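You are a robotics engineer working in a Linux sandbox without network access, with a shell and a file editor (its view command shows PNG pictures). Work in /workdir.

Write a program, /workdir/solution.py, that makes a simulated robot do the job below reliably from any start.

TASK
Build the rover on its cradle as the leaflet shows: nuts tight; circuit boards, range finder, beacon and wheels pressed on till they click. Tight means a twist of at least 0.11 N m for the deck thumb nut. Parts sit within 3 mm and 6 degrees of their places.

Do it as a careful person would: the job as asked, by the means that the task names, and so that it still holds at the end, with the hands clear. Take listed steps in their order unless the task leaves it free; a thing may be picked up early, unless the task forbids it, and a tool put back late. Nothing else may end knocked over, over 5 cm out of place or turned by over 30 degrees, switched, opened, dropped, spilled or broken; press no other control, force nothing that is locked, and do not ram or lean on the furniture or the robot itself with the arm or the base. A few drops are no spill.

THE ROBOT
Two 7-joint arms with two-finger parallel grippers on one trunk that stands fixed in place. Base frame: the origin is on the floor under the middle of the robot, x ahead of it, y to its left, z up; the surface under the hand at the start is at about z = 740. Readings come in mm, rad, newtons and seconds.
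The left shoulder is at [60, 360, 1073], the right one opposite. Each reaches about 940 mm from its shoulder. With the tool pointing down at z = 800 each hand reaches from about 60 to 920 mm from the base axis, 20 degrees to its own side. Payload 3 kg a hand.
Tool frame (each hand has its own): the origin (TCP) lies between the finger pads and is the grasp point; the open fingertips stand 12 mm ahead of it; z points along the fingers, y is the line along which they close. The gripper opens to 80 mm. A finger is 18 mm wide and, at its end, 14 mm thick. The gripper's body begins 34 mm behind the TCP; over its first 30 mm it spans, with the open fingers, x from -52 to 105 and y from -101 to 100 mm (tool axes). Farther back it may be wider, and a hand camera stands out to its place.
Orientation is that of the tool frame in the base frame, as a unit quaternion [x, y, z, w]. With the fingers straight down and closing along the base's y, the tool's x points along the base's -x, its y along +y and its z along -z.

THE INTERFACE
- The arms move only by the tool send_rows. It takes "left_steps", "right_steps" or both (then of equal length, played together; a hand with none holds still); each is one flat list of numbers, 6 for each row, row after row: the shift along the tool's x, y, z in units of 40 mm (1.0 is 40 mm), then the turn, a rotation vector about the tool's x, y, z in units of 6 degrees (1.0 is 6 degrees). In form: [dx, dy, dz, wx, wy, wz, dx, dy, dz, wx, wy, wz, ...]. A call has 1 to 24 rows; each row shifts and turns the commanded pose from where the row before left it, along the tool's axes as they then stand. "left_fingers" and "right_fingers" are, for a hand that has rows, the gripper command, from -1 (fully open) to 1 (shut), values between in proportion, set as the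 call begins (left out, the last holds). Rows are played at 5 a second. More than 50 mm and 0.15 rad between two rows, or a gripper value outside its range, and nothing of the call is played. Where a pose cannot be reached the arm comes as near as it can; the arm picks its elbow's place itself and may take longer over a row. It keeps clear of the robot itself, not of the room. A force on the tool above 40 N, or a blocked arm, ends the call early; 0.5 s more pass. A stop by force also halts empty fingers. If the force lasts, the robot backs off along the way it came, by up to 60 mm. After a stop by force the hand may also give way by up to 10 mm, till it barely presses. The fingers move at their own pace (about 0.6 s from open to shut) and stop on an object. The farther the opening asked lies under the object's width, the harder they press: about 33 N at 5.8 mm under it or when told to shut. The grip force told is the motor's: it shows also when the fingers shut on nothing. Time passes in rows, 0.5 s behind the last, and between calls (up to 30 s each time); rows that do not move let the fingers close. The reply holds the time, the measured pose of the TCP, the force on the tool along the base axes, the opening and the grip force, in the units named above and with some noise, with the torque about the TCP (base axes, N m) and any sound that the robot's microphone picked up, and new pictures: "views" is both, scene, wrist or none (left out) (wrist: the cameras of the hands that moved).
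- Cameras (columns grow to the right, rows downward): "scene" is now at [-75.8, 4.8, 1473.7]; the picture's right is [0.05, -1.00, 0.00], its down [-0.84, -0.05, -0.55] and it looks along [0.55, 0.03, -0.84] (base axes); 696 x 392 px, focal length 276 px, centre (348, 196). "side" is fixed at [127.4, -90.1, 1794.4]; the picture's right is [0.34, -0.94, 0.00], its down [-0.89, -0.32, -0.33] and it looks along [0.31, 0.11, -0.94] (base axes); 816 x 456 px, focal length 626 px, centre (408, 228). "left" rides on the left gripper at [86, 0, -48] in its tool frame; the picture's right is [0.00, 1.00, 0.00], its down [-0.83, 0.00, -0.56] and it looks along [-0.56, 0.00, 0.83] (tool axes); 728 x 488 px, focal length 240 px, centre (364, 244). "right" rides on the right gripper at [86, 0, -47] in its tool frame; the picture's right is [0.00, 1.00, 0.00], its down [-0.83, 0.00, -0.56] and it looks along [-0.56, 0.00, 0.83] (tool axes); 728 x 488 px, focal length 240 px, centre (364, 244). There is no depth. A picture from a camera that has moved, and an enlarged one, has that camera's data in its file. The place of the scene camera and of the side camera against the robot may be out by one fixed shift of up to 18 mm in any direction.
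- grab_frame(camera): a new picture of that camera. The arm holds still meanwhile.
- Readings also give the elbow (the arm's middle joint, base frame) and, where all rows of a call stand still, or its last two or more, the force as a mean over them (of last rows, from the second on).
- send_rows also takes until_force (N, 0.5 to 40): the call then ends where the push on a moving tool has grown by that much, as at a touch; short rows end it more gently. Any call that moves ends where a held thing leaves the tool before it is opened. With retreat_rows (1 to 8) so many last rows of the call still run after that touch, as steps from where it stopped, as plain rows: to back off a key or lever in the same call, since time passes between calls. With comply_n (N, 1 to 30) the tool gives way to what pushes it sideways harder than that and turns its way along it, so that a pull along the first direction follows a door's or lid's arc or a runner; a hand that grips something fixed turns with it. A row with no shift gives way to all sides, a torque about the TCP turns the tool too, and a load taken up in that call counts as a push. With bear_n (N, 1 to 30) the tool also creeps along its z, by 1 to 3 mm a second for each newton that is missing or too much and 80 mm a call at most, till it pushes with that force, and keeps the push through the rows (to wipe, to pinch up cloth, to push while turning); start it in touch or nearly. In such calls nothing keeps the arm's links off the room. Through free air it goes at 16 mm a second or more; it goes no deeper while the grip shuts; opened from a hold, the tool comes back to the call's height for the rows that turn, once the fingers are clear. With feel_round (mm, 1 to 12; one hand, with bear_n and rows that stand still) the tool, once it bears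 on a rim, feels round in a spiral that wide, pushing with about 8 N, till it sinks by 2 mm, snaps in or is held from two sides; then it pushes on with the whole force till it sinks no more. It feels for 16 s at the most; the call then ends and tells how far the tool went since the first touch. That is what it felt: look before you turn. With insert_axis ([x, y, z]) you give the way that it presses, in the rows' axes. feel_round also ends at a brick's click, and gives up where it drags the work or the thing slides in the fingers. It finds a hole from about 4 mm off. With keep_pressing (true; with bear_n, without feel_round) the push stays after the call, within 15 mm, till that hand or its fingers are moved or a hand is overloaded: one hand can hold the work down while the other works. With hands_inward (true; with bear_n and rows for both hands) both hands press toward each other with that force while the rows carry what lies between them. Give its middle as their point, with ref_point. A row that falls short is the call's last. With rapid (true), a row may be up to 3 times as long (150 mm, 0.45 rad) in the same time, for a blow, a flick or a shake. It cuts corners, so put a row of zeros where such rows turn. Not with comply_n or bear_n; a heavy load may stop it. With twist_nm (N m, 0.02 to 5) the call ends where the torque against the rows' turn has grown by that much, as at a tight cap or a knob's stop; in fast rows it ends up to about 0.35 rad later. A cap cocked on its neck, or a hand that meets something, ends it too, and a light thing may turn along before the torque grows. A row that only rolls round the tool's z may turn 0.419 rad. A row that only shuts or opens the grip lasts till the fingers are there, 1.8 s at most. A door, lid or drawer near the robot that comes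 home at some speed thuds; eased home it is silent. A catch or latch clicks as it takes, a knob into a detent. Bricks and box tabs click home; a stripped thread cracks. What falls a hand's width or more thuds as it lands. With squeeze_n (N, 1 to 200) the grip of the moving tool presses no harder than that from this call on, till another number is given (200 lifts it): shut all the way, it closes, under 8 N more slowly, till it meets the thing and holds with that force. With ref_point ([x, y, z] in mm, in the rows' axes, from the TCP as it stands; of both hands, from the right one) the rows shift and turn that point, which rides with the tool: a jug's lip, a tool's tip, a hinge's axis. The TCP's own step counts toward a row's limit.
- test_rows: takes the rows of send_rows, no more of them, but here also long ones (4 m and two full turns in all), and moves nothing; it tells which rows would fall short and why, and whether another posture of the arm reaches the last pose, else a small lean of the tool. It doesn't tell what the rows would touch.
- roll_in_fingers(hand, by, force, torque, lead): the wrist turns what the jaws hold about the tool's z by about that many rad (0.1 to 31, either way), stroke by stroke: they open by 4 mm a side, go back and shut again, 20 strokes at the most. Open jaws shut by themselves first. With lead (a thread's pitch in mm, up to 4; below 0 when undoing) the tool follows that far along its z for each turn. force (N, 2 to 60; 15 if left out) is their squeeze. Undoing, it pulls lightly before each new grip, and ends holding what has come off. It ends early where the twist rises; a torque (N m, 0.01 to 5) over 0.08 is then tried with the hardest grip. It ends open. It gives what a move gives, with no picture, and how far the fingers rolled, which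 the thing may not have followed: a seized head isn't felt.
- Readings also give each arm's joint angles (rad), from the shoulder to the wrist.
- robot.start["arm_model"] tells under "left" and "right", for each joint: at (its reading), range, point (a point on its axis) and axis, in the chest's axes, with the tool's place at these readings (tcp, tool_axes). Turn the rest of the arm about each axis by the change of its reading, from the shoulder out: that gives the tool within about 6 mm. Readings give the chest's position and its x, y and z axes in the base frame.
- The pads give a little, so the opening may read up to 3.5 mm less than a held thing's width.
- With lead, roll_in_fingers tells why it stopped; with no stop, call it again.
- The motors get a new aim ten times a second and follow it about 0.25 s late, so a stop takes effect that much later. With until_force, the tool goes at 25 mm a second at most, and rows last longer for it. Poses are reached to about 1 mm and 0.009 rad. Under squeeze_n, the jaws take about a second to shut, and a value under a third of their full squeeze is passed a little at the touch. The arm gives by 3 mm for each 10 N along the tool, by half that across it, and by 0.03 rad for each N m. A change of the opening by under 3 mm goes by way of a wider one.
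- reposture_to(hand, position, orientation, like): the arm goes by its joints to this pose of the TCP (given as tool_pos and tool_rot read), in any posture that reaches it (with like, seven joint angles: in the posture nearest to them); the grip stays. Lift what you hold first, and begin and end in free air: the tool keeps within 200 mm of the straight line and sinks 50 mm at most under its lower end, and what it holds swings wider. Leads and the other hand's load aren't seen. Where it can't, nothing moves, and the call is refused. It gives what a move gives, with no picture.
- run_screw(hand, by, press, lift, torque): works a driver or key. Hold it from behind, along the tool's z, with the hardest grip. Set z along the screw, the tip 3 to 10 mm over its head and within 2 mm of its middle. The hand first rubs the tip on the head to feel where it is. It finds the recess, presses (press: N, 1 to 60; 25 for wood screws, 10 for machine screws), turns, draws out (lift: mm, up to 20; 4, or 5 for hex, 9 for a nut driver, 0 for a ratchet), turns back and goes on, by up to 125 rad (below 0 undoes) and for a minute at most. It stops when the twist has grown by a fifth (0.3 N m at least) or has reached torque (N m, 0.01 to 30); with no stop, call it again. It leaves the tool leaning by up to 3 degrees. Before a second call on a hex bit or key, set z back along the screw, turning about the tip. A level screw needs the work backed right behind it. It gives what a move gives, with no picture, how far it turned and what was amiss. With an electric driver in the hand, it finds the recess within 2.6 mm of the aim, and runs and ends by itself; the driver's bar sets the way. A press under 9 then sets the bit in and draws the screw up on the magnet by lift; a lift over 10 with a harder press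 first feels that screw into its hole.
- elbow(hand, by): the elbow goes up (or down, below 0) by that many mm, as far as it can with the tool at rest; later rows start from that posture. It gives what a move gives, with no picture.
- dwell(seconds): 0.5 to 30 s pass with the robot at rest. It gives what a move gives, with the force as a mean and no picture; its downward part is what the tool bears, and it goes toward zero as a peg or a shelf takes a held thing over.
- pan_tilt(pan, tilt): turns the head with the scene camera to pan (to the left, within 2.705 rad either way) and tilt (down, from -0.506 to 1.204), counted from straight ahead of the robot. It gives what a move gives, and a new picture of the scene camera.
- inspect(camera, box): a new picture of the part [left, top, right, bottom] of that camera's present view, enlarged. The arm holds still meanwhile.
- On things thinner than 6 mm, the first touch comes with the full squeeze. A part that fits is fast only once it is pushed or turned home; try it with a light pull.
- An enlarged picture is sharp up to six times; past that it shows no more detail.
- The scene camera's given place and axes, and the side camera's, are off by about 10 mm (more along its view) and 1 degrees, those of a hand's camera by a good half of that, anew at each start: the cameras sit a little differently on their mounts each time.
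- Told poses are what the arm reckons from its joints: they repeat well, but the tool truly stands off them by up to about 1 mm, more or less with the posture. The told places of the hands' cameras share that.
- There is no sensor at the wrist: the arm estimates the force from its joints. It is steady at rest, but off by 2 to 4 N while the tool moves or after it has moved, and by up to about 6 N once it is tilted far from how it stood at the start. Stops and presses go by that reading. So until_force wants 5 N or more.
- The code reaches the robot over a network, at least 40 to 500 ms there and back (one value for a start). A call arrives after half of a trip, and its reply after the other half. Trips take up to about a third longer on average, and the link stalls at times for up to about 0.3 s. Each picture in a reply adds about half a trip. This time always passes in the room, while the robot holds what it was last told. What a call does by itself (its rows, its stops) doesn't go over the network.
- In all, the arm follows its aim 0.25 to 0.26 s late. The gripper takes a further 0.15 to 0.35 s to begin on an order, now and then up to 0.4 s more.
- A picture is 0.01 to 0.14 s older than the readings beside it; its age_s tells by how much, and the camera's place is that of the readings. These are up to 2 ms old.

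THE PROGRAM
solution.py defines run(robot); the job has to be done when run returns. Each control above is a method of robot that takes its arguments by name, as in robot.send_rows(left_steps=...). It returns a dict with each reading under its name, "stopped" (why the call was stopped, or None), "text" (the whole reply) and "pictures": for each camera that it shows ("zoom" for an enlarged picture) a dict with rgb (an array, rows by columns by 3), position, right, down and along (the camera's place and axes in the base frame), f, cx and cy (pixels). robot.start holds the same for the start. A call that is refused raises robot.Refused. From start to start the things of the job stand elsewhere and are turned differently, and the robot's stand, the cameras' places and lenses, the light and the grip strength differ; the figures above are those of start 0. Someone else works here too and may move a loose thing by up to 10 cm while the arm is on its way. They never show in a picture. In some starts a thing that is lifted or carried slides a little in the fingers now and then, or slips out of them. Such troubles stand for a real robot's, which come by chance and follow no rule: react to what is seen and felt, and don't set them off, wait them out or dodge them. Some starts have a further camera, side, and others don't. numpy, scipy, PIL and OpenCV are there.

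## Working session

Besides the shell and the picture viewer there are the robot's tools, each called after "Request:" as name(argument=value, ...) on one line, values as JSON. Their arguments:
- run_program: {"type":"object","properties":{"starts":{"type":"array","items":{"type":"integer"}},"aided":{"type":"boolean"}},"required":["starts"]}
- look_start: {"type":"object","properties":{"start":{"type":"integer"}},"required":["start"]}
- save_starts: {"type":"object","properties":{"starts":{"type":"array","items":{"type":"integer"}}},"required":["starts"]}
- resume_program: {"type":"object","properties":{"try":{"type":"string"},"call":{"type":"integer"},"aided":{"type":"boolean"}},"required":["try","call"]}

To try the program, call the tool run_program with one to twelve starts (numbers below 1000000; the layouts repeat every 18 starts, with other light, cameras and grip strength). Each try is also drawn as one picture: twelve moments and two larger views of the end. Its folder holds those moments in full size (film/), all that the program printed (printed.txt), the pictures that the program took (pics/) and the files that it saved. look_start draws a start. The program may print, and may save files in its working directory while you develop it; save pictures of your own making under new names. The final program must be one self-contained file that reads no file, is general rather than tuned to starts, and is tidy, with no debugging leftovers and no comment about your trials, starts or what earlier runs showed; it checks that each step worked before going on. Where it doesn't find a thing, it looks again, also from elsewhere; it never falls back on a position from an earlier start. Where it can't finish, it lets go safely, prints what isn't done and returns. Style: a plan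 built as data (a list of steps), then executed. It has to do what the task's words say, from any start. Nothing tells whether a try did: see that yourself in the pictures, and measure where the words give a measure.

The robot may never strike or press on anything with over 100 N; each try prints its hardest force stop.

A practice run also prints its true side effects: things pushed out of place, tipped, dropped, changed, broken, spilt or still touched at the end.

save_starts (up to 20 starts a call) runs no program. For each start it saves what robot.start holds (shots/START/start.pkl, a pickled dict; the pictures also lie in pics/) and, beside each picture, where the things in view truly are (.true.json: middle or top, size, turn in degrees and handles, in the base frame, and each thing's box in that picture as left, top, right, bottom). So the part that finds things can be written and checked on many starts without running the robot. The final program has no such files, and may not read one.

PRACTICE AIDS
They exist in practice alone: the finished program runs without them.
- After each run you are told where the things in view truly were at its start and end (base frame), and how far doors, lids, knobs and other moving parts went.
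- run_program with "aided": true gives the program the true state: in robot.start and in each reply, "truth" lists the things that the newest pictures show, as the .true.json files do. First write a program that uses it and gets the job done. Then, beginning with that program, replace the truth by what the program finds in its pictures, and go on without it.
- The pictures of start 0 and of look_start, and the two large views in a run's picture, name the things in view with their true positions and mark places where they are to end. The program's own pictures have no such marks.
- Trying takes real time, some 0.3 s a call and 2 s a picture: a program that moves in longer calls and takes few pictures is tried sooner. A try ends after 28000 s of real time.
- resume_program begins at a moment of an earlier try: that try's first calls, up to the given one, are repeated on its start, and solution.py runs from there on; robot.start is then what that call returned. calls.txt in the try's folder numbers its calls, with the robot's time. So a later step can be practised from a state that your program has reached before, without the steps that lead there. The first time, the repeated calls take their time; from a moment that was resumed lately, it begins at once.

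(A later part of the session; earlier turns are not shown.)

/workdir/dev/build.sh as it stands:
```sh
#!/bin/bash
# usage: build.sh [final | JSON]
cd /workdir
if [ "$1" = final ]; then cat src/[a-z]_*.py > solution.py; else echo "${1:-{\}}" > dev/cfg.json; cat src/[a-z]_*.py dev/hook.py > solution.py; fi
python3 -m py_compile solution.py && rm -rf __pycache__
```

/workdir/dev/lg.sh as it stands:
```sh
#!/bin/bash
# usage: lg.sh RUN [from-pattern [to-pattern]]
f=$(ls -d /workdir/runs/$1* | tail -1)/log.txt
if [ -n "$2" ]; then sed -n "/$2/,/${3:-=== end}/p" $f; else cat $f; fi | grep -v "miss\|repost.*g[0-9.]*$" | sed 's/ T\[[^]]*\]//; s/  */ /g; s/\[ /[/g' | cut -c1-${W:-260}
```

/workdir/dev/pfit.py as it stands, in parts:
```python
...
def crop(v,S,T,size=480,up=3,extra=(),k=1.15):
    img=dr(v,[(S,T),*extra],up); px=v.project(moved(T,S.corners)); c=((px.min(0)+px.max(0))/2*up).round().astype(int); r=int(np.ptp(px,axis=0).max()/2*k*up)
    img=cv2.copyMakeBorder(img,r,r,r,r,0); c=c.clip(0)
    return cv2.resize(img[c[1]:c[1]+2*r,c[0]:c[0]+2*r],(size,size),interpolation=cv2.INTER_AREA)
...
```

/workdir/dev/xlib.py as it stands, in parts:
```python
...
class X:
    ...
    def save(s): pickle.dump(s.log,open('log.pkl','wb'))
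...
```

```bash
cd /workdir; W=170 dev/lg.sh 031_start242 | sed -n '12,75p' | grep -v "refit deck\|rover v"
```

```text
#233 603s send_r r 1 -> [362.5, -164.9, 759.4] F[0.0, -0.8, 2.6] w25.5 g0.1
#234 604s send_r r 1 {'right_fingers': 1.0} -> [362.4, -165.0, 759.3] F[0.2, -0.7, 2.7] w18.6 g35.4
#235 606s send_r r 3 -> [361.9, -164.9, 819.1] F[2.2, -1.9, 0.1] w18.6 g34.8
#237 610s repost r -> [600.8, -97.3, 880.6] F[1.1, -0.8, -0.7] w0.0 g27.0 heard: thud STOP<stopped (right hand): the held thing left the tool> KEY heard
 !! TROUBLE stopped (right hand): the held thing left the tool; the commanded pose is now the measured one
 spot nut v[238]
 spot nut v[239]
 !! TROUBLE the part is not where it was
#242 620s send_r l 1 {'left_fingers': -1.0} -> [546.6, 235.6, 1071.6] F[-0.8, 1.6, -0.7] w79.8 g0.0
#250 632s send_r r 1 {'right_fingers': -1.0} -> [547.0, -342.6, 1071.5] F[-0.2, -0.6, 0.8] w79.4 g0.0
 spot deck v[244, 245]
 spot wheel v[244, 245] | 0.46 [636.57 -202.6 777.85] [68.6 -89.5 21.2] | 0.42 [637.41 95.28 776.93] [-91. -87.3 -179.4]
 spot shield v[244, 245] | 0.56 [496.49 -349.56 743.94] [2. 1.6 111.2]
 spot battery v[244, 245]
 spot controller v[244, 245] | 0.44 [599.91 -434.71 739.16] [-0.3 1.2 -72.6]
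 spot motor v[244, 245]
 spot beacon v[244, 245] | 0.41 [389.13 191.33 746.82] [0.5 1.5 4.1]
 spot finder v[244, 245] | 0.26 [568.59 -146.31 741.68] [0.5 6.6 -34.4]
 spot nut v[244, 245] | 0.49 [384.48 -244.69 748.68] [-2.7 -2.3 -3.6] | 0.47 [403.13 -291.54 747.56] [-1.7 -4.4 -1.2] | 0.47 [410.78 -144.78 747.57] [-1.1 -1.1 -8. ]
 spot spacer v[244, 245]
 plan left nut direct=True w=19 take [410.78 -144.78 762.53] [180. 0. 82.] leave [651.88 -92.94 815.4 ] [-179.9 -0.2 104.4] q=[0.65 0.94 -0. 1.29 -0. 0.91 -0.66] 0.2s
 plan right nut direct=True w=19 take [384.48 -244.69 762.53] [180. 0. 131.4] leave [651.88 -92.94 815.4 ] [180. -0.2 134.4] q=[0.42 0.66 0. 1.81 0. 0.67 1.21] 0.1s
 plan right nut direct=True w=19 take [403.13 -291.54 762.53] [180. 0. 118.8] leave [651.88 -92.94 815.4 ] [180. -0.2 134.4] q=[0.42 0.66 0. 1.81 0. 0.67 1.21] 0.1s
#258 653s send_r l 1 {'left_fingers': 0.35} -> [410.4, -144.8, 872.4] F[0.3, 0.5, -0.7] w26.2 g0.0
 spot nut v[259] | 0.52 [411.05 -145.01 747.7 ] [0.3 -0.3 -6.1]
 plan left nut direct=True w=19 take [411.05 -145.01 762.53] [180. 0. 83.5] leave [651.88 -92.94 815.4 ] [-179.9 -0.2 104.4] q=[0.65 0.94 -0. 1.29 -0. 0.91 -0.66] 0.2s
#260 655s send_r l 3 -> [411.4, -145.6, 803.0] F[0.1, 0.4, -0.1] w26.2 g0.0
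 refit nut v[259, 261] s=0.38 d=[0.35 -1.04 0.69] [-5. -1.7 0.8]
#262 657s send_r l 1 -> [411.5, -144.7, 785.5] F[-0.2, -0.1, -2.0] w26.2 g0.1
#263 659s send_r l 1 {'until_force': 8} -> [410.7, -145.7, 762.7] F[-0.1, 0.2, 0.9] w26.2 g0.1
#264 660s send_r l 1 {'left_fingers': 1.0} -> [410.6, -145.8, 762.7] F[0.2, 0.4, 0.9] w19.0 g34.6
#265 662s send_r l 3 -> [410.8, -145.8, 822.2] F[-0.6, 0.0, -1.3] w19.0 g35.1
#267 665s send_r l 1 -> [651.5, -93.2, 860.1] F[-1.0, -0.6, 0.1] w19.0 g34.8
 refit nut v[268] s=0.51 d=[0.06 0.01 -0.82] [3.9 1.1 -0.1]
 refit nut v[268] s=0.58 d=[-0.1 0.53 -0.59] [5.1 1.5 -0.2]
#269 667s send_r l 2 -> [650.8, -94.6, 829.1] F[-0.8, 0.9, -0.8] w19.0 g35.0
 refit nut v[270] s=0.51 d=[-0.16 0.16 0.08] [0.2 0.2 -0. ]
 refit nut v[270] s=0.58 d=[-0.29 0.69 0.28] [1.3 0.5 -0.4]
#271 670s send_r l 1 -> [652.5, -92.6, 824.7] F[-0.7, 1.4, 0.8] w19.0 g34.5
#272 672s send_r l 7 {'until_force': 8} -> [652.3, -93.4, 820.5] F[-0.4, 0.5, 0.9] w19.0 g34.9 STOP<row 7 (left hand): the force on the tool changed by as much as was ask
#273 679s send_r l 5 {'bear_n': 8, 'insert_axis': [-0.0, -0.0, 1.0], 'feel_round': 3} -> [651.3, -93.9, 820.2] F[0.0, 0.4, -1.1] w19.0 g35.0 q[0.63 0.93 0.04 1.29 -0.04 0
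 short 4.66 off [-0.18 0. 0. ] [0. -0.3 0.3]
#274 707s roll_i l {'by': 6.5, 'force': 20, 'torque': 0.17, 'lead': 0.8} -> [651.4, -94.5, 819.3] F[0.6, -0.2, 0.0] w30.4 g0.0 q[0.55 0.94 0.16 1.29 -0.16 0.92 -0.81] fin
Traceback (most recent call last):
 File "solution.py", line 1933, in run
 if CFG.get('exp'): exec(open('/workdir/dev/' + CFG['exp']).read(), dict(globals(), b=Builder(robot), robot=robot))
 ~~~~^^^^^^^^^^^^^^^^^^^^^^^^^^^^^^^^^^^^^^^^^^^^^^^^^^^^^^^^^^^^^^^^^^^^^^^^^^^^^^^^^^^^^^^^^^^
 File "<string>", line 9, in <module>
 File "solution.py", line 1915, in fit_part
 _fit_part(self, step)
 ~~~~~~~~~^^^^^^^^^^^^
 File "solution.py", line 1747, in fit_part
 return self.insert(step)
 ~~~~~~~~~~~^^^^^^
 File "solution.py", line 1901, in insert
 _insert(self, step)
 ~~~~~~~^^^^^^^^^^^^
 File "solution.py", line 1667, in insert
 if getattr(self, step.finish)(step):
```

```bash
cd /workdir; dev/build.sh final; wc -l solution.py; grep -n "open(\|pickle\|print(\|import \|truth" solution.py | head -20; python3 -m pyflakes solution.py 2>&1 | head; awk 'length>140' solution.py | wc -l; cp solution.py dev/final_v1.py
```

```text
1779 solution.py
1:import contextlib
2:import itertools
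4:import cv2
5:import numpy as np
6:from scipy.spatial.transform import Rotation
1778:        print(f"Not done ({trouble}):", ", ".join(step.name for step in to_do))
python3.13: No module named pyflakes
1
```

Request:
run_program(starts=[252,253,254,255,256,257,258,259,260,261,262,263])

```text
start 252: the program ran to its end; ended at 1443 s after 549 calls; force stops 0; side effects: none; picture: runs/032_start252/film.png
truly, at the start (base frame, mm): gear motor middle [432.0, 156.0, 759.0], turned 87.0 degrees; gear motor middle [432.0, -156.0, 759.0], turned 93.0 degrees; battery pack middle [477.0, -234.0, 757.0], turned 169.0 degrees; deck spacer middle [319.0, 352.0, 746.0], turned -175.0 degrees; deck spacer middle [380.0, 305.0, 759.0], turned -37.0 degrees; deck spacer middle [322.0, 301.0, 759.0], turned -17.0 degrees; deck spacer middle [598.0, 347.0, 751.0], turned -179.0 degrees; rover deck middle [490.0, 262.0, 764.0], turned -90.0 degrees; deck thumb nut middle [492.0, -102.0, 754.0], turned 12.0 degrees; deck thumb nut middle [253.0, -28.0, 746.0], turned -141.0 degrees; deck thumb nut middle [576.0, -353.0, 750.0], turned -10.0 degrees; deck thumb nut middle [351.0, -89.0, 754.0], turned -149.0 degrees; rover controller middle [433.0, -436.0, 749.0], turned 55.0 degrees; motor shield middle [287.0, -134.0, 753.0], turned 159.0 degrees; range finder middle [272.0, 366.0, 761.0], turned -135.0 degrees; rover beacon middle [395.0, 97.0, 765.0], turned -116.0 degrees
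truly, at the end (base frame, mm): gear motor middle [507.0, 46.0, 787.0], turned 91.0 degrees; gear motor middle [507.0, -48.0, 787.0], turned 90.0 degrees; battery pack middle [440.0, -1.0, 785.0], turned -90.0 degrees; deck spacer middle [401.0, -41.0, 787.0], turned 46.0 degrees; deck spacer middle [553.0, -41.0, 787.0], turned -45.0 degrees; deck spacer middle [401.0, 39.0, 787.0], turned -45.0 degrees; deck spacer middle [553.0, 39.0, 787.0], turned 132.0 degrees; rover deck middle [477.0, -1.0, 805.0], turned -90.0 degrees; deck thumb nut middle [553.0, 39.0, 807.0], turned -23.0 degrees; deck thumb nut middle [401.0, 39.0, 807.0], turned 170.0 degrees; deck thumb nut middle [401.0, -41.0, 807.0], turned -159.0 degrees; deck thumb nut middle [553.0, -41.0, 807.0], turned 173.0 degrees; rover controller middle [477.0, -1.0, 816.0], turned -90.0 degrees; motor shield middle [473.0, -1.0, 828.0], turned -90.0 degrees; range finder middle [410.0, -1.0, 823.0], turned -90.0 degrees; rover beacon middle [543.0, -1.0, 819.0], turned -114.0 degrees

start 253: the program ran to its end; ended at 1383 s after 439 calls; force stops 0; side effects: none; picture: runs/032_start253/film.png
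truly, at the start (base frame, mm): gear motor middle [631.0, 106.0, 759.0], turned 88.0 degrees; gear motor middle [632.0, -205.0, 759.0], turned 92.0 degrees; battery pack middle [677.0, -257.0, 757.0], turned 5.0 degrees; deck spacer middle [488.0, 329.0, 751.0], turned 58.0 degrees; deck spacer middle [544.0, 101.0, 759.0], turned 86.0 degrees; deck spacer middle [812.0, 8.0, 751.0], turned -31.0 degrees; deck spacer middle [463.0, -101.0, 751.0], turned 118.0 degrees; rover deck middle [690.0, 212.0, 764.0], turned -90.0 degrees; deck thumb nut middle [633.0, -428.0, 746.0], turned -167.0 degrees; deck thumb nut middle [747.0, -260.0, 754.0], turned -85.0 degrees; deck thumb nut middle [482.0, -210.0, 754.0], turned 129.0 degrees; deck thumb nut middle [483.0, -285.0, 754.0], turned -24.0 degrees; rover controller middle [552.0, -465.0, 749.0], turned -81.0 degrees; motor shield middle [533.0, -95.0, 759.0], turned 179.0 degrees; range finder middle [586.0, 43.0, 769.0], turned 95.0 degrees; rover beacon middle [553.0, 210.0, 765.0], turned 86.0 degrees
truly, at the end (base frame, mm): gear motor middle [707.0, -8.0, 787.0], turned 90.0 degrees; gear motor middle [707.0, -101.0, 787.0], turned 89.0 degrees; battery pack middle [639.0, -54.0, 785.0], turned -90.0 degrees; deck spacer middle [601.0, -94.0, 787.0], turned 26.0 degrees; deck spacer middle [752.0, -95.0, 787.0], turned 94.0 degrees; deck spacer middle [752.0, -15.0, 787.0], turned -4.0 degrees; deck spacer middle [601.0, -14.0, 787.0], turned 91.0 degrees; rover deck middle [677.0, -54.0, 805.0], turned -90.0 degrees; deck thumb nut middle [600.0, -94.0, 807.0], turned 172.0 degrees; deck thumb nut middle [752.0, -15.0, 807.0], turned -110.0 degrees; deck thumb nut middle [752.0, -95.0, 807.0], turned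 98.0 degrees; deck thumb nut middle [600.0, -14.0, 807.0], turned -36.0 degrees; rover controller middle [677.0, -54.0, 816.0], turned -90.0 degrees; motor shield middle [673.0, -54.0, 828.0], turned -90.0 degrees; range finder middle [609.0, -54.0, 823.0], turned -90.0 degrees; rover beacon middle [743.0, -54.0, 819.0], turned 82.0 degrees

start 254: the program ran to its end; ended at 1363 s after 467 calls; force stops 0; side effects: none; picture: runs/032_start254/film.png
truly, at the start (base frame, mm): gear motor middle [581.0, 6.0, 759.0], turned 78.0 degrees; gear motor middle [582.0, -305.0, 759.0], turned 102.0 degrees; battery pack middle [757.0, -468.0, 756.0], turned 146.0 degrees; deck spacer middle [684.0, 236.0, 751.0], turned -134.0 degrees; deck spacer middle [407.0, -180.0, 751.0], turned -4.0 degrees; deck spacer middle [552.0, -260.0, 759.0], turned -118.0 degrees; deck spacer middle [400.0, -2.0, 751.0], turned -156.0 degrees; rover deck middle [640.0, 112.0, 764.0], turned -90.0 degrees; deck thumb nut middle [535.0, -398.0, 754.0], turned 115.0 degrees; deck thumb nut middle [403.0, -97.0, 746.0], turned -98.0 degrees; deck thumb nut middle [432.0, -426.0, 754.0], turned -174.0 degrees; deck thumb nut middle [589.0, -401.0, 754.0], turned 166.0 degrees; rover controller middle [488.0, -561.0, 749.0], turned -139.0 degrees; motor shield middle [649.0, -505.0, 753.0], turned 79.0 degrees; range finder middle [505.0, 87.0, 757.0], turned -146.0 degrees; rover beacon middle [432.0, -244.0, 765.0], turned 0.0 degrees
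truly, at the end (base frame, mm): gear motor middle [660.0, -104.0, 787.0], turned 90.0 degrees; gear motor middle [660.0, -198.0, 787.0], turned 89.0 degrees; battery pack middle [593.0, -150.0, 785.0], turned -90.0 degrees; deck spacer middle [553.0, -190.0, 787.0], turned -166.0 degrees; deck spacer middle [705.0, -191.0, 787.0], turned -13.0 degrees; deck spacer middle [706.0, -111.0, 787.0], turned 40.0 degrees; deck spacer middle [554.0, -110.0, 787.0], turned 173.0 degrees; rover deck middle [629.0, -150.0, 805.0], turned -90.0 degrees; deck thumb nut middle [554.0, -110.0, 807.0], turned 117.0 degrees; deck thumb nut middle [706.0, -111.0, 807.0], turned -170.0 degrees; deck thumb nut middle [553.0, -190.0, 807.0], turned -173.0 degrees; deck thumb nut middle [705.0, -191.0, 807.0], turned 146.0 degrees; rover controller middle [629.0, -150.0, 816.0], turned -90.0 degrees; motor shield middle [625.0, -150.0, 828.0], turned -90.0 degrees; range finder middle [562.0, -150.0, 823.0], turned -90.0 degrees; rover beacon middle [695.0, -150.0, 819.0], turned -1.0 degrees

start 255: the program ran to its end; ended at 1343 s after 439 calls; force stops 0; side effects: none; picture: runs/032_start255/film.png
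truly, at the start (base frame, mm): gear motor middle [632.0, 156.0, 759.0], turned 84.0 degrees; gear motor middle [632.0, -156.0, 759.0], turned 97.0 degrees; battery pack middle [717.0, -383.0, 749.0], turned 11.0 degrees; deck spacer middle [458.0, 175.0, 751.0], turned 81.0 degrees; deck spacer middle [497.0, 297.0, 759.0], turned 10.0 degrees; deck spacer middle [602.0, 352.0, 746.0], turned 2.0 degrees; deck spacer middle [482.0, -9.0, 759.0], turned 50.0 degrees; rover deck middle [752.0, 305.0, 763.0], turned 103.0 degrees; deck thumb nut middle [623.0, -385.0, 746.0], turned 156.0 degrees; deck thumb nut middle [462.0, -242.0, 746.0], turned -20.0 degrees; deck thumb nut middle [835.0, -287.0, 746.0], turned -155.0 degrees; deck thumb nut middle [626.0, -200.0, 754.0], turned -59.0 degrees; rover controller middle [743.0, -222.0, 757.0], turned -21.0 degrees; motor shield middle [474.0, -298.0, 755.0], turned -84.0 degrees; range finder middle [531.0, -69.0, 769.0], turned 163.0 degrees; rover beacon middle [499.0, -168.0, 765.0], turned 28.0 degrees
truly, at the end (base frame, mm): gear motor middle [710.0, 45.0, 787.0], turned 91.0 degrees; gear motor middle [710.0, -49.0, 787.0], turned 89.0 degrees; battery pack middle [643.0, -3.0, 785.0], turned -90.0 degrees; deck spacer middle [756.0, -42.0, 787.0], turned 49.0 degrees; deck spacer middle [604.0, 37.0, 787.0], turned -14.0 degrees; deck spacer middle [604.0, -42.0, 787.0], turned -107.0 degrees; deck spacer middle [756.0, 38.0, 787.0], turned 70.0 degrees; rover deck middle [680.0, -2.0, 805.0], turned -90.0 degrees; deck thumb nut middle [603.0, 37.0, 807.0], turned 158.0 degrees; deck thumb nut middle [756.0, -42.0, 807.0], turned -78.0 degrees; deck thumb nut middle [755.0, 38.0, 807.0], turned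 -169.0 degrees; deck thumb nut middle [604.0, -43.0, 807.0], turned -113.0 degrees; rover controller middle [680.0, -2.0, 816.0], turned -90.0 degrees; motor shield middle [676.0, -2.0, 828.0], turned -90.0 degrees; range finder middle [612.0, -3.0, 823.0], turned -90.0 degrees; rover beacon middle [746.0, -2.0, 819.0], turned 28.0 degrees

start 256: the program ran to its end; ended at 1346 s after 443 calls; force stops 0; side effects: none; picture: runs/032_start256/film.png
truly, at the start (base frame, mm): gear motor middle [481.0, 6.0, 759.0], turned 83.0 degrees; gear motor middle [482.0, -305.0, 759.0], turned 96.0 degrees; battery pack middle [592.0, -455.0, 757.0], turned -19.0 degrees; deck spacer middle [312.0, -12.0, 751.0], turned 93.0 degrees; deck spacer middle [356.0, 7.0, 759.0], turned -85.0 degrees; deck spacer middle [319.0, -209.0, 751.0], turned 112.0 degrees; deck spacer middle [483.0, -44.0, 759.0], turned -62.0 degrees; rover deck middle [615.0, 146.0, 761.0], turned 96.0 degrees; deck thumb nut middle [407.0, -257.0, 754.0], turned 39.0 degrees; deck thumb nut middle [451.0, -578.0, 746.0], turned 168.0 degrees; deck thumb nut middle [609.0, -243.0, 754.0], turned -158.0 degrees; deck thumb nut middle [550.0, -230.0, 754.0], turned -21.0 degrees; rover controller middle [340.0, -396.0, 757.0], turned -22.0 degrees; motor shield middle [457.0, -508.0, 753.0], turned 160.0 degrees; range finder middle [402.0, -56.0, 769.0], turned -175.0 degrees; rover beacon middle [347.0, 46.0, 765.0], turned 98.0 degrees
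truly, at the end (base frame, mm): gear motor middle [560.0, -104.0, 787.0], turned 90.0 degrees; gear motor middle [560.0, -197.0, 787.0], turned 90.0 degrees; battery pack middle [493.0, -151.0, 785.0], turned -90.0 degrees; deck spacer middle [454.0, -190.0, 787.0], turned -17.0 degrees; deck spacer middle [455.0, -110.0, 787.0], turned -98.0 degrees; deck spacer middle [606.0, -190.0, 787.0], turned 48.0 degrees; deck spacer middle [607.0, -110.0, 787.0], turned -73.0 degrees; rover deck middle [530.0, -150.0, 805.0], turned -90.0 degrees; deck thumb nut middle [606.0, -190.0, 807.0], turned 8.0 degrees; deck thumb nut middle [454.0, -110.0, 807.0], turned -171.0 degrees; deck thumb nut middle [454.0, -190.0, 807.0], turned -96.0 degrees; deck thumb nut middle [606.0, -110.0, 807.0], turned -46.0 degrees; rover controller middle [530.0, -150.0, 816.0], turned -90.0 degrees; motor shield middle [526.0, -150.0, 828.0], turned -90.0 degrees; range finder middle [463.0, -150.0, 823.0], turned -90.0 degrees; rover beacon middle [596.0, -150.0, 819.0], turned 56.0 degrees

start 257: the program ran to its end; ended at 1355 s after 426 calls; force stops 0; side effects: none; picture: runs/032_start257/film.png
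truly, at the start (base frame, mm): gear motor middle [531.0, 6.0, 759.0], turned 77.0 degrees; gear motor middle [532.0, -305.0, 759.0], turned 103.0 degrees; battery pack middle [720.0, -442.0, 754.0], turned 84.0 degrees; deck spacer middle [373.0, 129.0, 751.0], turned -26.0 degrees; deck spacer middle [417.0, -16.0, 759.0], turned -30.0 degrees; deck spacer middle [517.0, 127.0, 759.0], turned -98.0 degrees; deck spacer middle [542.0, 232.0, 751.0], turned 127.0 degrees; rover deck middle [628.0, 146.0, 764.0], turned -91.0 degrees; deck thumb nut middle [411.0, -257.0, 754.0], turned -18.0 degrees; deck thumb nut middle [511.0, -424.0, 754.0], turned 155.0 degrees; deck thumb nut middle [570.0, -511.0, 746.0], turned -38.0 degrees; deck thumb nut middle [394.0, -437.0, 754.0], turned -172.0 degrees; rover controller middle [545.0, -607.0, 749.0], turned 25.0 degrees; motor shield middle [575.0, -381.0, 757.0], turned 4.0 degrees; range finder middle [450.0, 243.0, 761.0], turned 14.0 degrees; rover beacon middle [657.0, -339.0, 765.0], turned -41.0 degrees
truly, at the end (base frame, mm): gear motor middle [610.0, -104.0, 787.0], turned 90.0 degrees; gear motor middle [610.0, -198.0, 787.0], turned 90.0 degrees; battery pack middle [543.0, -151.0, 785.0], turned -90.0 degrees; deck spacer middle [504.0, -110.0, 787.0], turned -50.0 degrees; deck spacer middle [656.0, -110.0, 787.0], turned -51.0 degrees; deck spacer middle [656.0, -190.0, 787.0], turned -109.0 degrees; deck spacer middle [504.0, -191.0, 787.0], turned 89.0 degrees; rover deck middle [580.0, -150.0, 805.0], turned -90.0 degrees; deck thumb nut middle [655.0, -111.0, 807.0], turned -51.0 degrees; deck thumb nut middle [656.0, -191.0, 807.0], turned 144.0 degrees; deck thumb nut middle [504.0, -191.0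, 807.0], turned -36.0 degrees; deck thumb nut middle [503.0, -111.0, 807.0], turned -171.0 degrees; rover controller middle [580.0, -150.0, 816.0], turned -90.0 degrees; motor shield middle [576.0, -150.0, 828.0], turned -90.0 degrees; range finder middle [512.0, -151.0, 823.0], turned -90.0 degrees; rover beacon middle [646.0, -150.0, 819.0], turned -25.0 degrees

start 258: the program ran to its end; ended at 1405 s after 490 calls; force stops 0; side effects: none; picture: runs/032_start258/film.png
truly, at the start (base frame, mm): gear motor middle [531.0, 106.0, 759.0], turned 83.0 degrees; gear motor middle [532.0, -205.0, 759.0], turned 98.0 degrees; battery pack middle [715.0, -372.0, 754.0], turned 88.0 degrees; deck spacer middle [599.0, 350.0, 751.0], turned 77.0 degrees; deck spacer middle [349.0, 177.0, 751.0], turned -27.0 degrees; deck spacer middle [346.0, 103.0, 751.0], turned -83.0 degrees; deck spacer middle [569.0, -166.0, 759.0], turned 60.0 degrees; rover deck middle [590.0, 212.0, 764.0], turned -90.0 degrees; deck thumb nut middle [515.0, 40.0, 754.0], turned -28.0 degrees; deck thumb nut middle [542.0, -262.0, 754.0], turned 83.0 degrees; deck thumb nut middle [462.0, -261.0, 754.0], turned -80.0 degrees; deck thumb nut middle [640.0, -312.0, 754.0], turned 114.0 degrees; rover controller middle [604.0, -469.0, 749.0], turned -134.0 degrees; motor shield middle [443.0, -453.0, 749.0], turned -156.0 degrees; range finder middle [387.0, 69.0, 769.0], turned 68.0 degrees; rover beacon middle [428.0, 138.0, 765.0], turned -20.0 degrees
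truly, at the end (base frame, mm): gear motor middle [612.0, -4.0, 787.0], turned 89.0 degrees; gear motor middle [610.0, -98.0, 787.0], turned 89.0 degrees; battery pack middle [544.0, -51.0, 785.0], turned -91.0 degrees; deck spacer middle [504.0, -91.0, 787.0], turned 76.0 degrees; deck spacer middle [505.0, -10.0, 787.0], turned -30.0 degrees; deck spacer middle [656.0, -92.0, 787.0], turned -137.0 degrees; deck spacer middle [657.0, -12.0, 787.0], turned 86.0 degrees; rover deck middle [580.0, -52.0, 805.0], turned -91.0 degrees; deck thumb nut middle [657.0, -12.0, 807.0], turned -60.0 degrees; deck thumb nut middle [504.0, -90.0, 807.0], turned 69.0 degrees; deck thumb nut middle [505.0, -10.0, 807.0], turned -98.0 degrees; deck thumb nut middle [656.0, -92.0, 807.0], turned 100.0 degrees; rover controller middle [580.0, -52.0, 816.0], turned -90.0 degrees; motor shield middle [576.0, -52.0, 828.0], turned -90.0 degrees; range finder middle [513.0, -51.0, 823.0], turned -90.0 degrees; rover beacon middle [646.0, -52.0, 819.0], turned -18.0 degrees

start 259: the program ran to its end; ended at 1315 s after 468 calls; force stops 0; side effects: none; picture: runs/032_start259/film.png
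truly, at the start (base frame, mm): gear motor middle [581.0, 156.0, 759.0], turned 78.0 degrees; gear motor middle [582.0, -155.0, 759.0], turned 101.0 degrees; battery pack middle [665.0, -271.0, 757.0], turned -166.0 degrees; deck spacer middle [417.0, 4.0, 746.0], turned 89.0 degrees; deck spacer middle [568.0, 223.0, 759.0], turned 136.0 degrees; deck spacer middle [476.0, 384.0, 751.0], turned 169.0 degrees; deck spacer middle [767.0, -12.0, 751.0], turned -134.0 degrees; rover deck middle [693.0, 292.0, 764.0], turned 81.0 degrees; deck thumb nut middle [517.0, -365.0, 746.0], turned -2.0 degrees; deck thumb nut middle [408.0, -246.0, 746.0], turned 30.0 degrees; deck thumb nut middle [544.0, -79.0, 754.0], turned 140.0 degrees; deck thumb nut middle [506.0, 15.0, 754.0], turned 94.0 degrees; rover controller middle [812.0, -307.0, 749.0], turned -172.0 degrees; motor shield middle [651.0, -391.0, 749.0], turned 154.0 degrees; range finder middle [575.0, -252.0, 769.0], turned 150.0 degrees; rover beacon middle [447.0, -93.0, 765.0], turned 6.0 degrees
truly, at the end (base frame, mm): gear motor middle [660.0, 46.0, 787.0], turned 90.0 degrees; gear motor middle [660.0, -48.0, 787.0], turned 90.0 degrees; battery pack middle [593.0, -1.0, 785.0], turned -90.0 degrees; deck spacer middle [553.0, 39.0, 787.0], turned -60.0 degrees; deck spacer middle [705.0, -41.0, 787.0], turned 131.0 degrees; deck spacer middle [554.0, -41.0, 787.0], turned 120.0 degrees; deck spacer middle [706.0, 39.0, 787.0], turned -122.0 degrees; rover deck middle [629.0, -1.0, 805.0], turned -90.0 degrees; deck thumb nut middle [553.0, -41.0, 807.0], turned -12.0 degrees; deck thumb nut middle [553.0, 39.0, 807.0], turned 36.0 degrees; deck thumb nut middle [705.0, 39.0, 807.0], turned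 99.0 degrees; deck thumb nut middle [705.0, -41.0, 807.0], turned 37.0 degrees; rover controller middle [629.0, -1.0, 816.0], turned -90.0 degrees; motor shield middle [625.0, -1.0, 828.0], turned -90.0 degrees; range finder middle [562.0, -1.0, 823.0], turned -90.0 degrees; rover beacon middle [695.0, -1.0, 819.0], turned -11.0 degrees

start 260: the program ran to its end; ended at 1381 s after 443 calls; force stops 0; side effects: none; picture: runs/032_start260/film.png
truly, at the start (base frame, mm): gear motor middle [531.0, 106.0, 759.0], turned 82.0 degrees; gear motor middle [532.0, -205.0, 759.0], turned 97.0 degrees; battery pack middle [600.0, -290.0, 757.0], turned 74.0 degrees; deck spacer middle [443.0, 303.0, 751.0], turned 156.0 degrees; deck spacer middle [369.0, 5.0, 751.0], turned 97.0 degrees; deck spacer middle [369.0, -21.0, 746.0], turned 90.0 degrees; deck spacer middle [691.0, 129.0, 759.0], turned -49.0 degrees; rover deck middle [607.0, 230.0, 764.0], turned 75.0 degrees; deck thumb nut middle [498.0, 41.0, 754.0], turned 119.0 degrees; deck thumb nut middle [407.0, -290.0, 754.0], turned -80.0 degrees; deck thumb nut middle [369.0, -165.0, 746.0], turned -163.0 degrees; deck thumb nut middle [388.0, -243.0, 754.0], turned -88.0 degrees; rover controller middle [600.0, -436.0, 749.0], turned -163.0 degrees; motor shield middle [502.0, -347.0, 757.0], turned 21.0 degrees; range finder middle [575.0, -148.0, 769.0], turned -124.0 degrees; rover beacon middle [393.0, 194.0, 765.0], turned 123.0 degrees
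truly, at the end (base frame, mm): gear motor middle [607.0, -7.0, 787.0], turned 90.0 degrees; gear motor middle [608.0, -101.0, 787.0], turned 90.0 degrees; battery pack middle [541.0, -54.0, 785.0], turned -90.0 degrees; deck spacer middle [502.0, -94.0, 787.0], turned 113.0 degrees; deck spacer middle [653.0, -94.0, 787.0], turned 26.0 degrees; deck spacer middle [501.0, -14.0, 787.0], turned -180.0 degrees; deck spacer middle [653.0, -14.0, 787.0], turned -63.0 degrees; rover deck middle [577.0, -54.0, 805.0], turned -90.0 degrees; deck thumb nut middle [653.0, -14.0, 807.0], turned 85.0 degrees; deck thumb nut middle [501.0, -95.0, 807.0], turned -98.0 degrees; deck thumb nut middle [653.0, -94.0, 807.0], turned 146.0 degrees; deck thumb nut middle [501.0, -15.0, 807.0], turned -109.0 degrees; rover controller middle [577.0, -54.0, 816.0], turned -90.0 degrees; motor shield middle [573.0, -54.0, 828.0], turned -90.0 degrees; range finder middle [509.0, -55.0, 823.0], turned -90.0 degrees; rover beacon middle [643.0, -54.0, 819.0], turned 116.0 degrees

start 261: the program ran to its end; ended at 1322 s after 451 calls; force stops 0; side effects: none; picture: runs/032_start261/film.png
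truly, at the start (base frame, mm): gear motor middle [532.0, 106.0, 759.0], turned 86.0 degrees; gear motor middle [532.0, -206.0, 759.0], turned 94.0 degrees; battery pack middle [619.0, -285.0, 757.0], turned 127.0 degrees; deck spacer middle [692.0, 87.0, 759.0], turned -98.0 degrees; deck spacer middle [621.0, 65.0, 759.0], turned -162.0 degrees; deck spacer middle [578.0, 322.0, 751.0], turned -10.0 degrees; deck spacer middle [421.0, 74.0, 759.0], turned -105.0 degrees; rover deck middle [590.0, 212.0, 764.0], turned -90.0 degrees; deck thumb nut middle [447.0, -87.0, 754.0], turned -50.0 degrees; deck thumb nut middle [495.0, -360.0, 754.0], turned -158.0 degrees; deck thumb nut middle [750.0, -298.0, 746.0], turned -116.0 degrees; deck thumb nut middle [428.0, -164.0, 754.0], turned 90.0 degrees; rover controller middle [425.0, -421.0, 754.0], turned 28.0 degrees; motor shield middle [387.0, -280.0, 757.0], turned -59.0 degrees; range finder middle [573.0, 46.0, 769.0], turned -95.0 degrees; rover beacon middle [471.0, 92.0, 765.0], turned 96.0 degrees
truly, at the end (base frame, mm): gear motor middle [606.0, -6.0, 787.0], turned 91.0 degrees; gear motor middle [607.0, -100.0, 787.0], turned 90.0 degrees; battery pack middle [539.0, -53.0, 785.0], turned -90.0 degrees; deck spacer middle [652.0, -93.0, 787.0], turned -92.0 degrees; deck spacer middle [651.0, -13.0, 787.0], turned 135.0 degrees; deck spacer middle [500.0, -93.0, 787.0], turned -49.0 degrees; deck spacer middle [500.0, -13.0, 787.0], turned -136.0 degrees; rover deck middle [576.0, -53.0, 805.0], turned -90.0 degrees; deck thumb nut middle [652.0, -13.0, 807.0], turned -79.0 degrees; deck thumb nut middle [500.0, -13.0, 807.0], turned -155.0 degrees; deck thumb nut middle [500.0, -93.0, 807.0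], turned -36.0 degrees; deck thumb nut middle [652.0, -93.0, 807.0], turned 55.0 degrees; rover controller middle [576.0, -53.0, 816.0], turned -90.0 degrees; motor shield middle [572.0, -53.0, 828.0], turned -89.0 degrees; range finder middle [508.0, -53.0, 823.0], turned -90.0 degrees; rover beacon middle [642.0, -52.0, 819.0], turned 80.0 degrees

start 262: the program ran to its end; ended at 1434 s after 478 calls; force stops 0; side effects: none; picture: runs/032_start262/film.png
truly, at the start (base frame, mm): gear motor middle [581.0, 156.0, 759.0], turned 81.0 degrees; gear motor middle [582.0, -155.0, 759.0], turned 99.0 degrees; battery pack middle [781.0, -315.0, 754.0], turned -51.0 degrees; deck spacer middle [682.0, 109.0, 759.0], turned 160.0 degrees; deck spacer middle [742.0, 66.0, 759.0], turned -107.0 degrees; deck spacer middle [515.0, 93.0, 759.0], turned 90.0 degrees; deck spacer middle [764.0, 187.0, 746.0], turned -92.0 degrees; rover deck middle [636.0, 274.0, 764.0], turned 83.0 degrees; deck thumb nut middle [483.0, 120.0, 754.0], turned 45.0 degrees; deck thumb nut middle [613.0, 110.0, 754.0], turned -165.0 degrees; deck thumb nut middle [571.0, 86.0, 754.0], turned -19.0 degrees; deck thumb nut middle [640.0, -274.0, 754.0], turned -102.0 degrees; rover controller middle [640.0, -382.0, 753.0], turned -146.0 degrees; motor shield middle [506.0, -384.0, 749.0], turned 101.0 degrees; range finder middle [437.0, -115.0, 769.0], turned -1.0 degrees; rover beacon middle [529.0, -112.0, 765.0], turned -21.0 degrees
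truly, at the end (base frame, mm): gear motor middle [657.0, 46.0, 787.0], turned 91.0 degrees; gear motor middle [657.0, -47.0, 787.0], turned 90.0 degrees; battery pack middle [589.0, 0.0, 785.0], turned -90.0 degrees; deck spacer middle [703.0, -40.0, 787.0], turned 103.0 degrees; deck spacer middle [702.0, 40.0, 787.0], turned -104.0 degrees; deck spacer middle [550.0, 39.0, 787.0], turned 48.0 degrees; deck spacer middle [551.0, -41.0, 787.0], turned 46.0 degrees; rover deck middle [627.0, -1.0, 805.0], turned -90.0 degrees; deck thumb nut middle [550.0, 39.0, 807.0], turned 13.0 degrees; deck thumb nut middle [702.0, 40.0, 807.0], turned 146.0 degrees; deck thumb nut middle [702.0, -40.0, 807.0], turned -49.0 degrees; deck thumb nut middle [550.0, -41.0, 807.0], turned -122.0 degrees; rover controller middle [627.0, -1.0, 816.0], turned -90.0 degrees; motor shield middle [623.0, -1.0, 828.0], turned -90.0 degrees; range finder middle [559.0, -1.0, 823.0], turned -89.0 degrees; rover beacon middle [693.0, 0.0, 819.0], turned -7.0 degrees

start 263: the program ran to its end; ended at 1317 s after 452 calls; force stops 0; side effects: none; picture: runs/032_start263/film.png
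truly, at the start (base frame, mm): gear motor middle [431.0, 156.0, 759.0], turned 77.0 degrees; gear motor middle [432.0, -155.0, 759.0], turned 103.0 degrees; battery pack middle [554.0, -221.0, 757.0], turned 44.0 degrees; deck spacer middle [557.0, 188.0, 759.0], turned 100.0 degrees; deck spacer middle [364.0, 191.0, 759.0], turned -87.0 degrees; deck spacer middle [265.0, -7.0, 751.0], turned 96.0 degrees; deck spacer middle [299.0, -98.0, 759.0], turned 100.0 degrees; rover deck middle [490.0, 262.0, 764.0], turned -90.0 degrees; deck thumb nut middle [311.0, -129.0, 754.0], turned -70.0 degrees; deck thumb nut middle [404.0, -78.0, 754.0], turned 13.0 degrees; deck thumb nut middle [251.0, -268.0, 746.0], turned -76.0 degrees; deck thumb nut middle [605.0, -358.0, 746.0], turned -178.0 degrees; rover controller middle [447.0, -252.0, 757.0], turned 85.0 degrees; motor shield middle [472.0, -444.0, 749.0], turned 131.0 degrees; range finder middle [595.0, 37.0, 769.0], turned -89.0 degrees; rover beacon middle [321.0, 124.0, 765.0], turned 10.0 degrees
truly, at the end (base frame, mm): gear motor middle [511.0, 46.0, 787.0], turned 91.0 degrees; gear motor middle [512.0, -49.0, 787.0], turned 91.0 degrees; battery pack middle [444.0, -2.0, 785.0], turned -89.0 degrees; deck spacer middle [556.0, 39.0, 787.0], turned 50.0 degrees; deck spacer middle [405.0, -43.0, 787.0], turned -102.0 degrees; deck spacer middle [404.0, 38.0, 787.0], turned -153.0 degrees; deck spacer middle [557.0, -41.0, 787.0], turned 36.0 degrees; rover deck middle [481.0, -2.0, 805.0], turned -89.0 degrees; deck thumb nut middle [557.0, -41.0, 807.0], turned -111.0 degrees; deck thumb nut middle [556.0, 39.0, 807.0], turned -4.0 degrees; deck thumb nut middle [405.0, -43.0, 807.0], turned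 -93.0 degrees; deck thumb nut middle [404.0, 37.0, 807.0], turned -139.0 degrees; rover controller middle [481.0, -2.0, 816.0], turned -89.0 degrees; motor shield middle [477.0, -2.0, 828.0], turned -89.0 degrees; range finder middle [413.0, -3.0, 823.0], turned -89.0 degrees; rover beacon middle [547.0, -1.0, 819.0], turned 23.0 degrees
```

```bash
cd /workdir; wc -c runs/032_*/printed.txt; ls runs/032_start252 runs/032_start252/film; ls runs/032_start252/pics | tail -4; tail -12 runs/032_start252/calls.txt | cut -c1-220
```

```text
0 runs/032_start252/printed.txt
0 runs/032_start253/printed.txt
0 runs/032_start254/printed.txt
0 runs/032_start255/printed.txt
0 runs/032_start256/printed.txt
0 runs/032_start257/printed.txt
0 runs/032_start258/printed.txt
0 runs/032_start259/printed.txt
0 runs/032_start260/printed.txt
0 runs/032_start261/printed.txt
0 runs/032_start262/printed.txt
0 runs/032_start263/printed.txt
0 total
runs/032_start252:
calls.txt
film
film.png
pics
printed.txt
solution.py

runs/032_start252/film:
00_0s.png
01_47s.png
02_81s.png
03_129s.png
04_191s.png
05_263s.png
06_361s.png
07_584s.png
08_819s.png
09_1019s.png
10_1264s.png
11_1443s.png
597_zoom.json
597_zoom.png
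599_zoom.json
599_zoom.png
538 1425.9 s send_rows
539 1426.0 s inspect
540 1428.0 s send_rows
541 1428.2 s inspect
542 1430.2 s send_rows
543 1432.4 s send_rows
544 1434.0 s send_rows
545 1435.0 s send_rows
546 1436.5 s send_rows
547 1437.5 s send_rows
548 1440.1 s reposture_to
549 1442.9 s reposture_to
```

```bash
cd /workdir; cat > dev/ends.py <<'E'
import glob,sys
import numpy as np
from PIL import Image, ImageDraw
tiles=[]
for d in sorted(glob.glob(f'/workdir/runs/{sys.argv[1]}_*')):
    im=Image.open(sorted(glob.glob(d+'/film/11_*'))[0]).convert('RGB'); a=np.asarray(im).astype(int)
    import cv2
    m=((a[...,0]>1.9*a[...,1])&(a[...,1]>1.8*a[...,2])&(a[...,0]>90)).astype(np.float32)
    m[:, :int(.36*m.shape[1])]=0
    b=cv2.GaussianBlur(m,(0,0),10); y,x=np.unravel_index(b.argmax(),b.shape)
    r=im.size[0]//14
    t=im.crop((x-r,y-r,x+r,y+r)).resize((330,330),Image.LANCZOS); ImageDraw.Draw(t).text((4,4),d.split('start')[-1],fill='yellow'); tiles.append(t)
print(im.size)
out=Image.new('RGB',(330*4,330*((len(tiles)+3)//4)))
for i,t in enumerate(tiles): out.paste(t,(330*(i%4),330*(i//4)))
out.save('/workdir/v/ends.png')
E
python3 dev/ends.py 032
```

```text
(640, 400)
```

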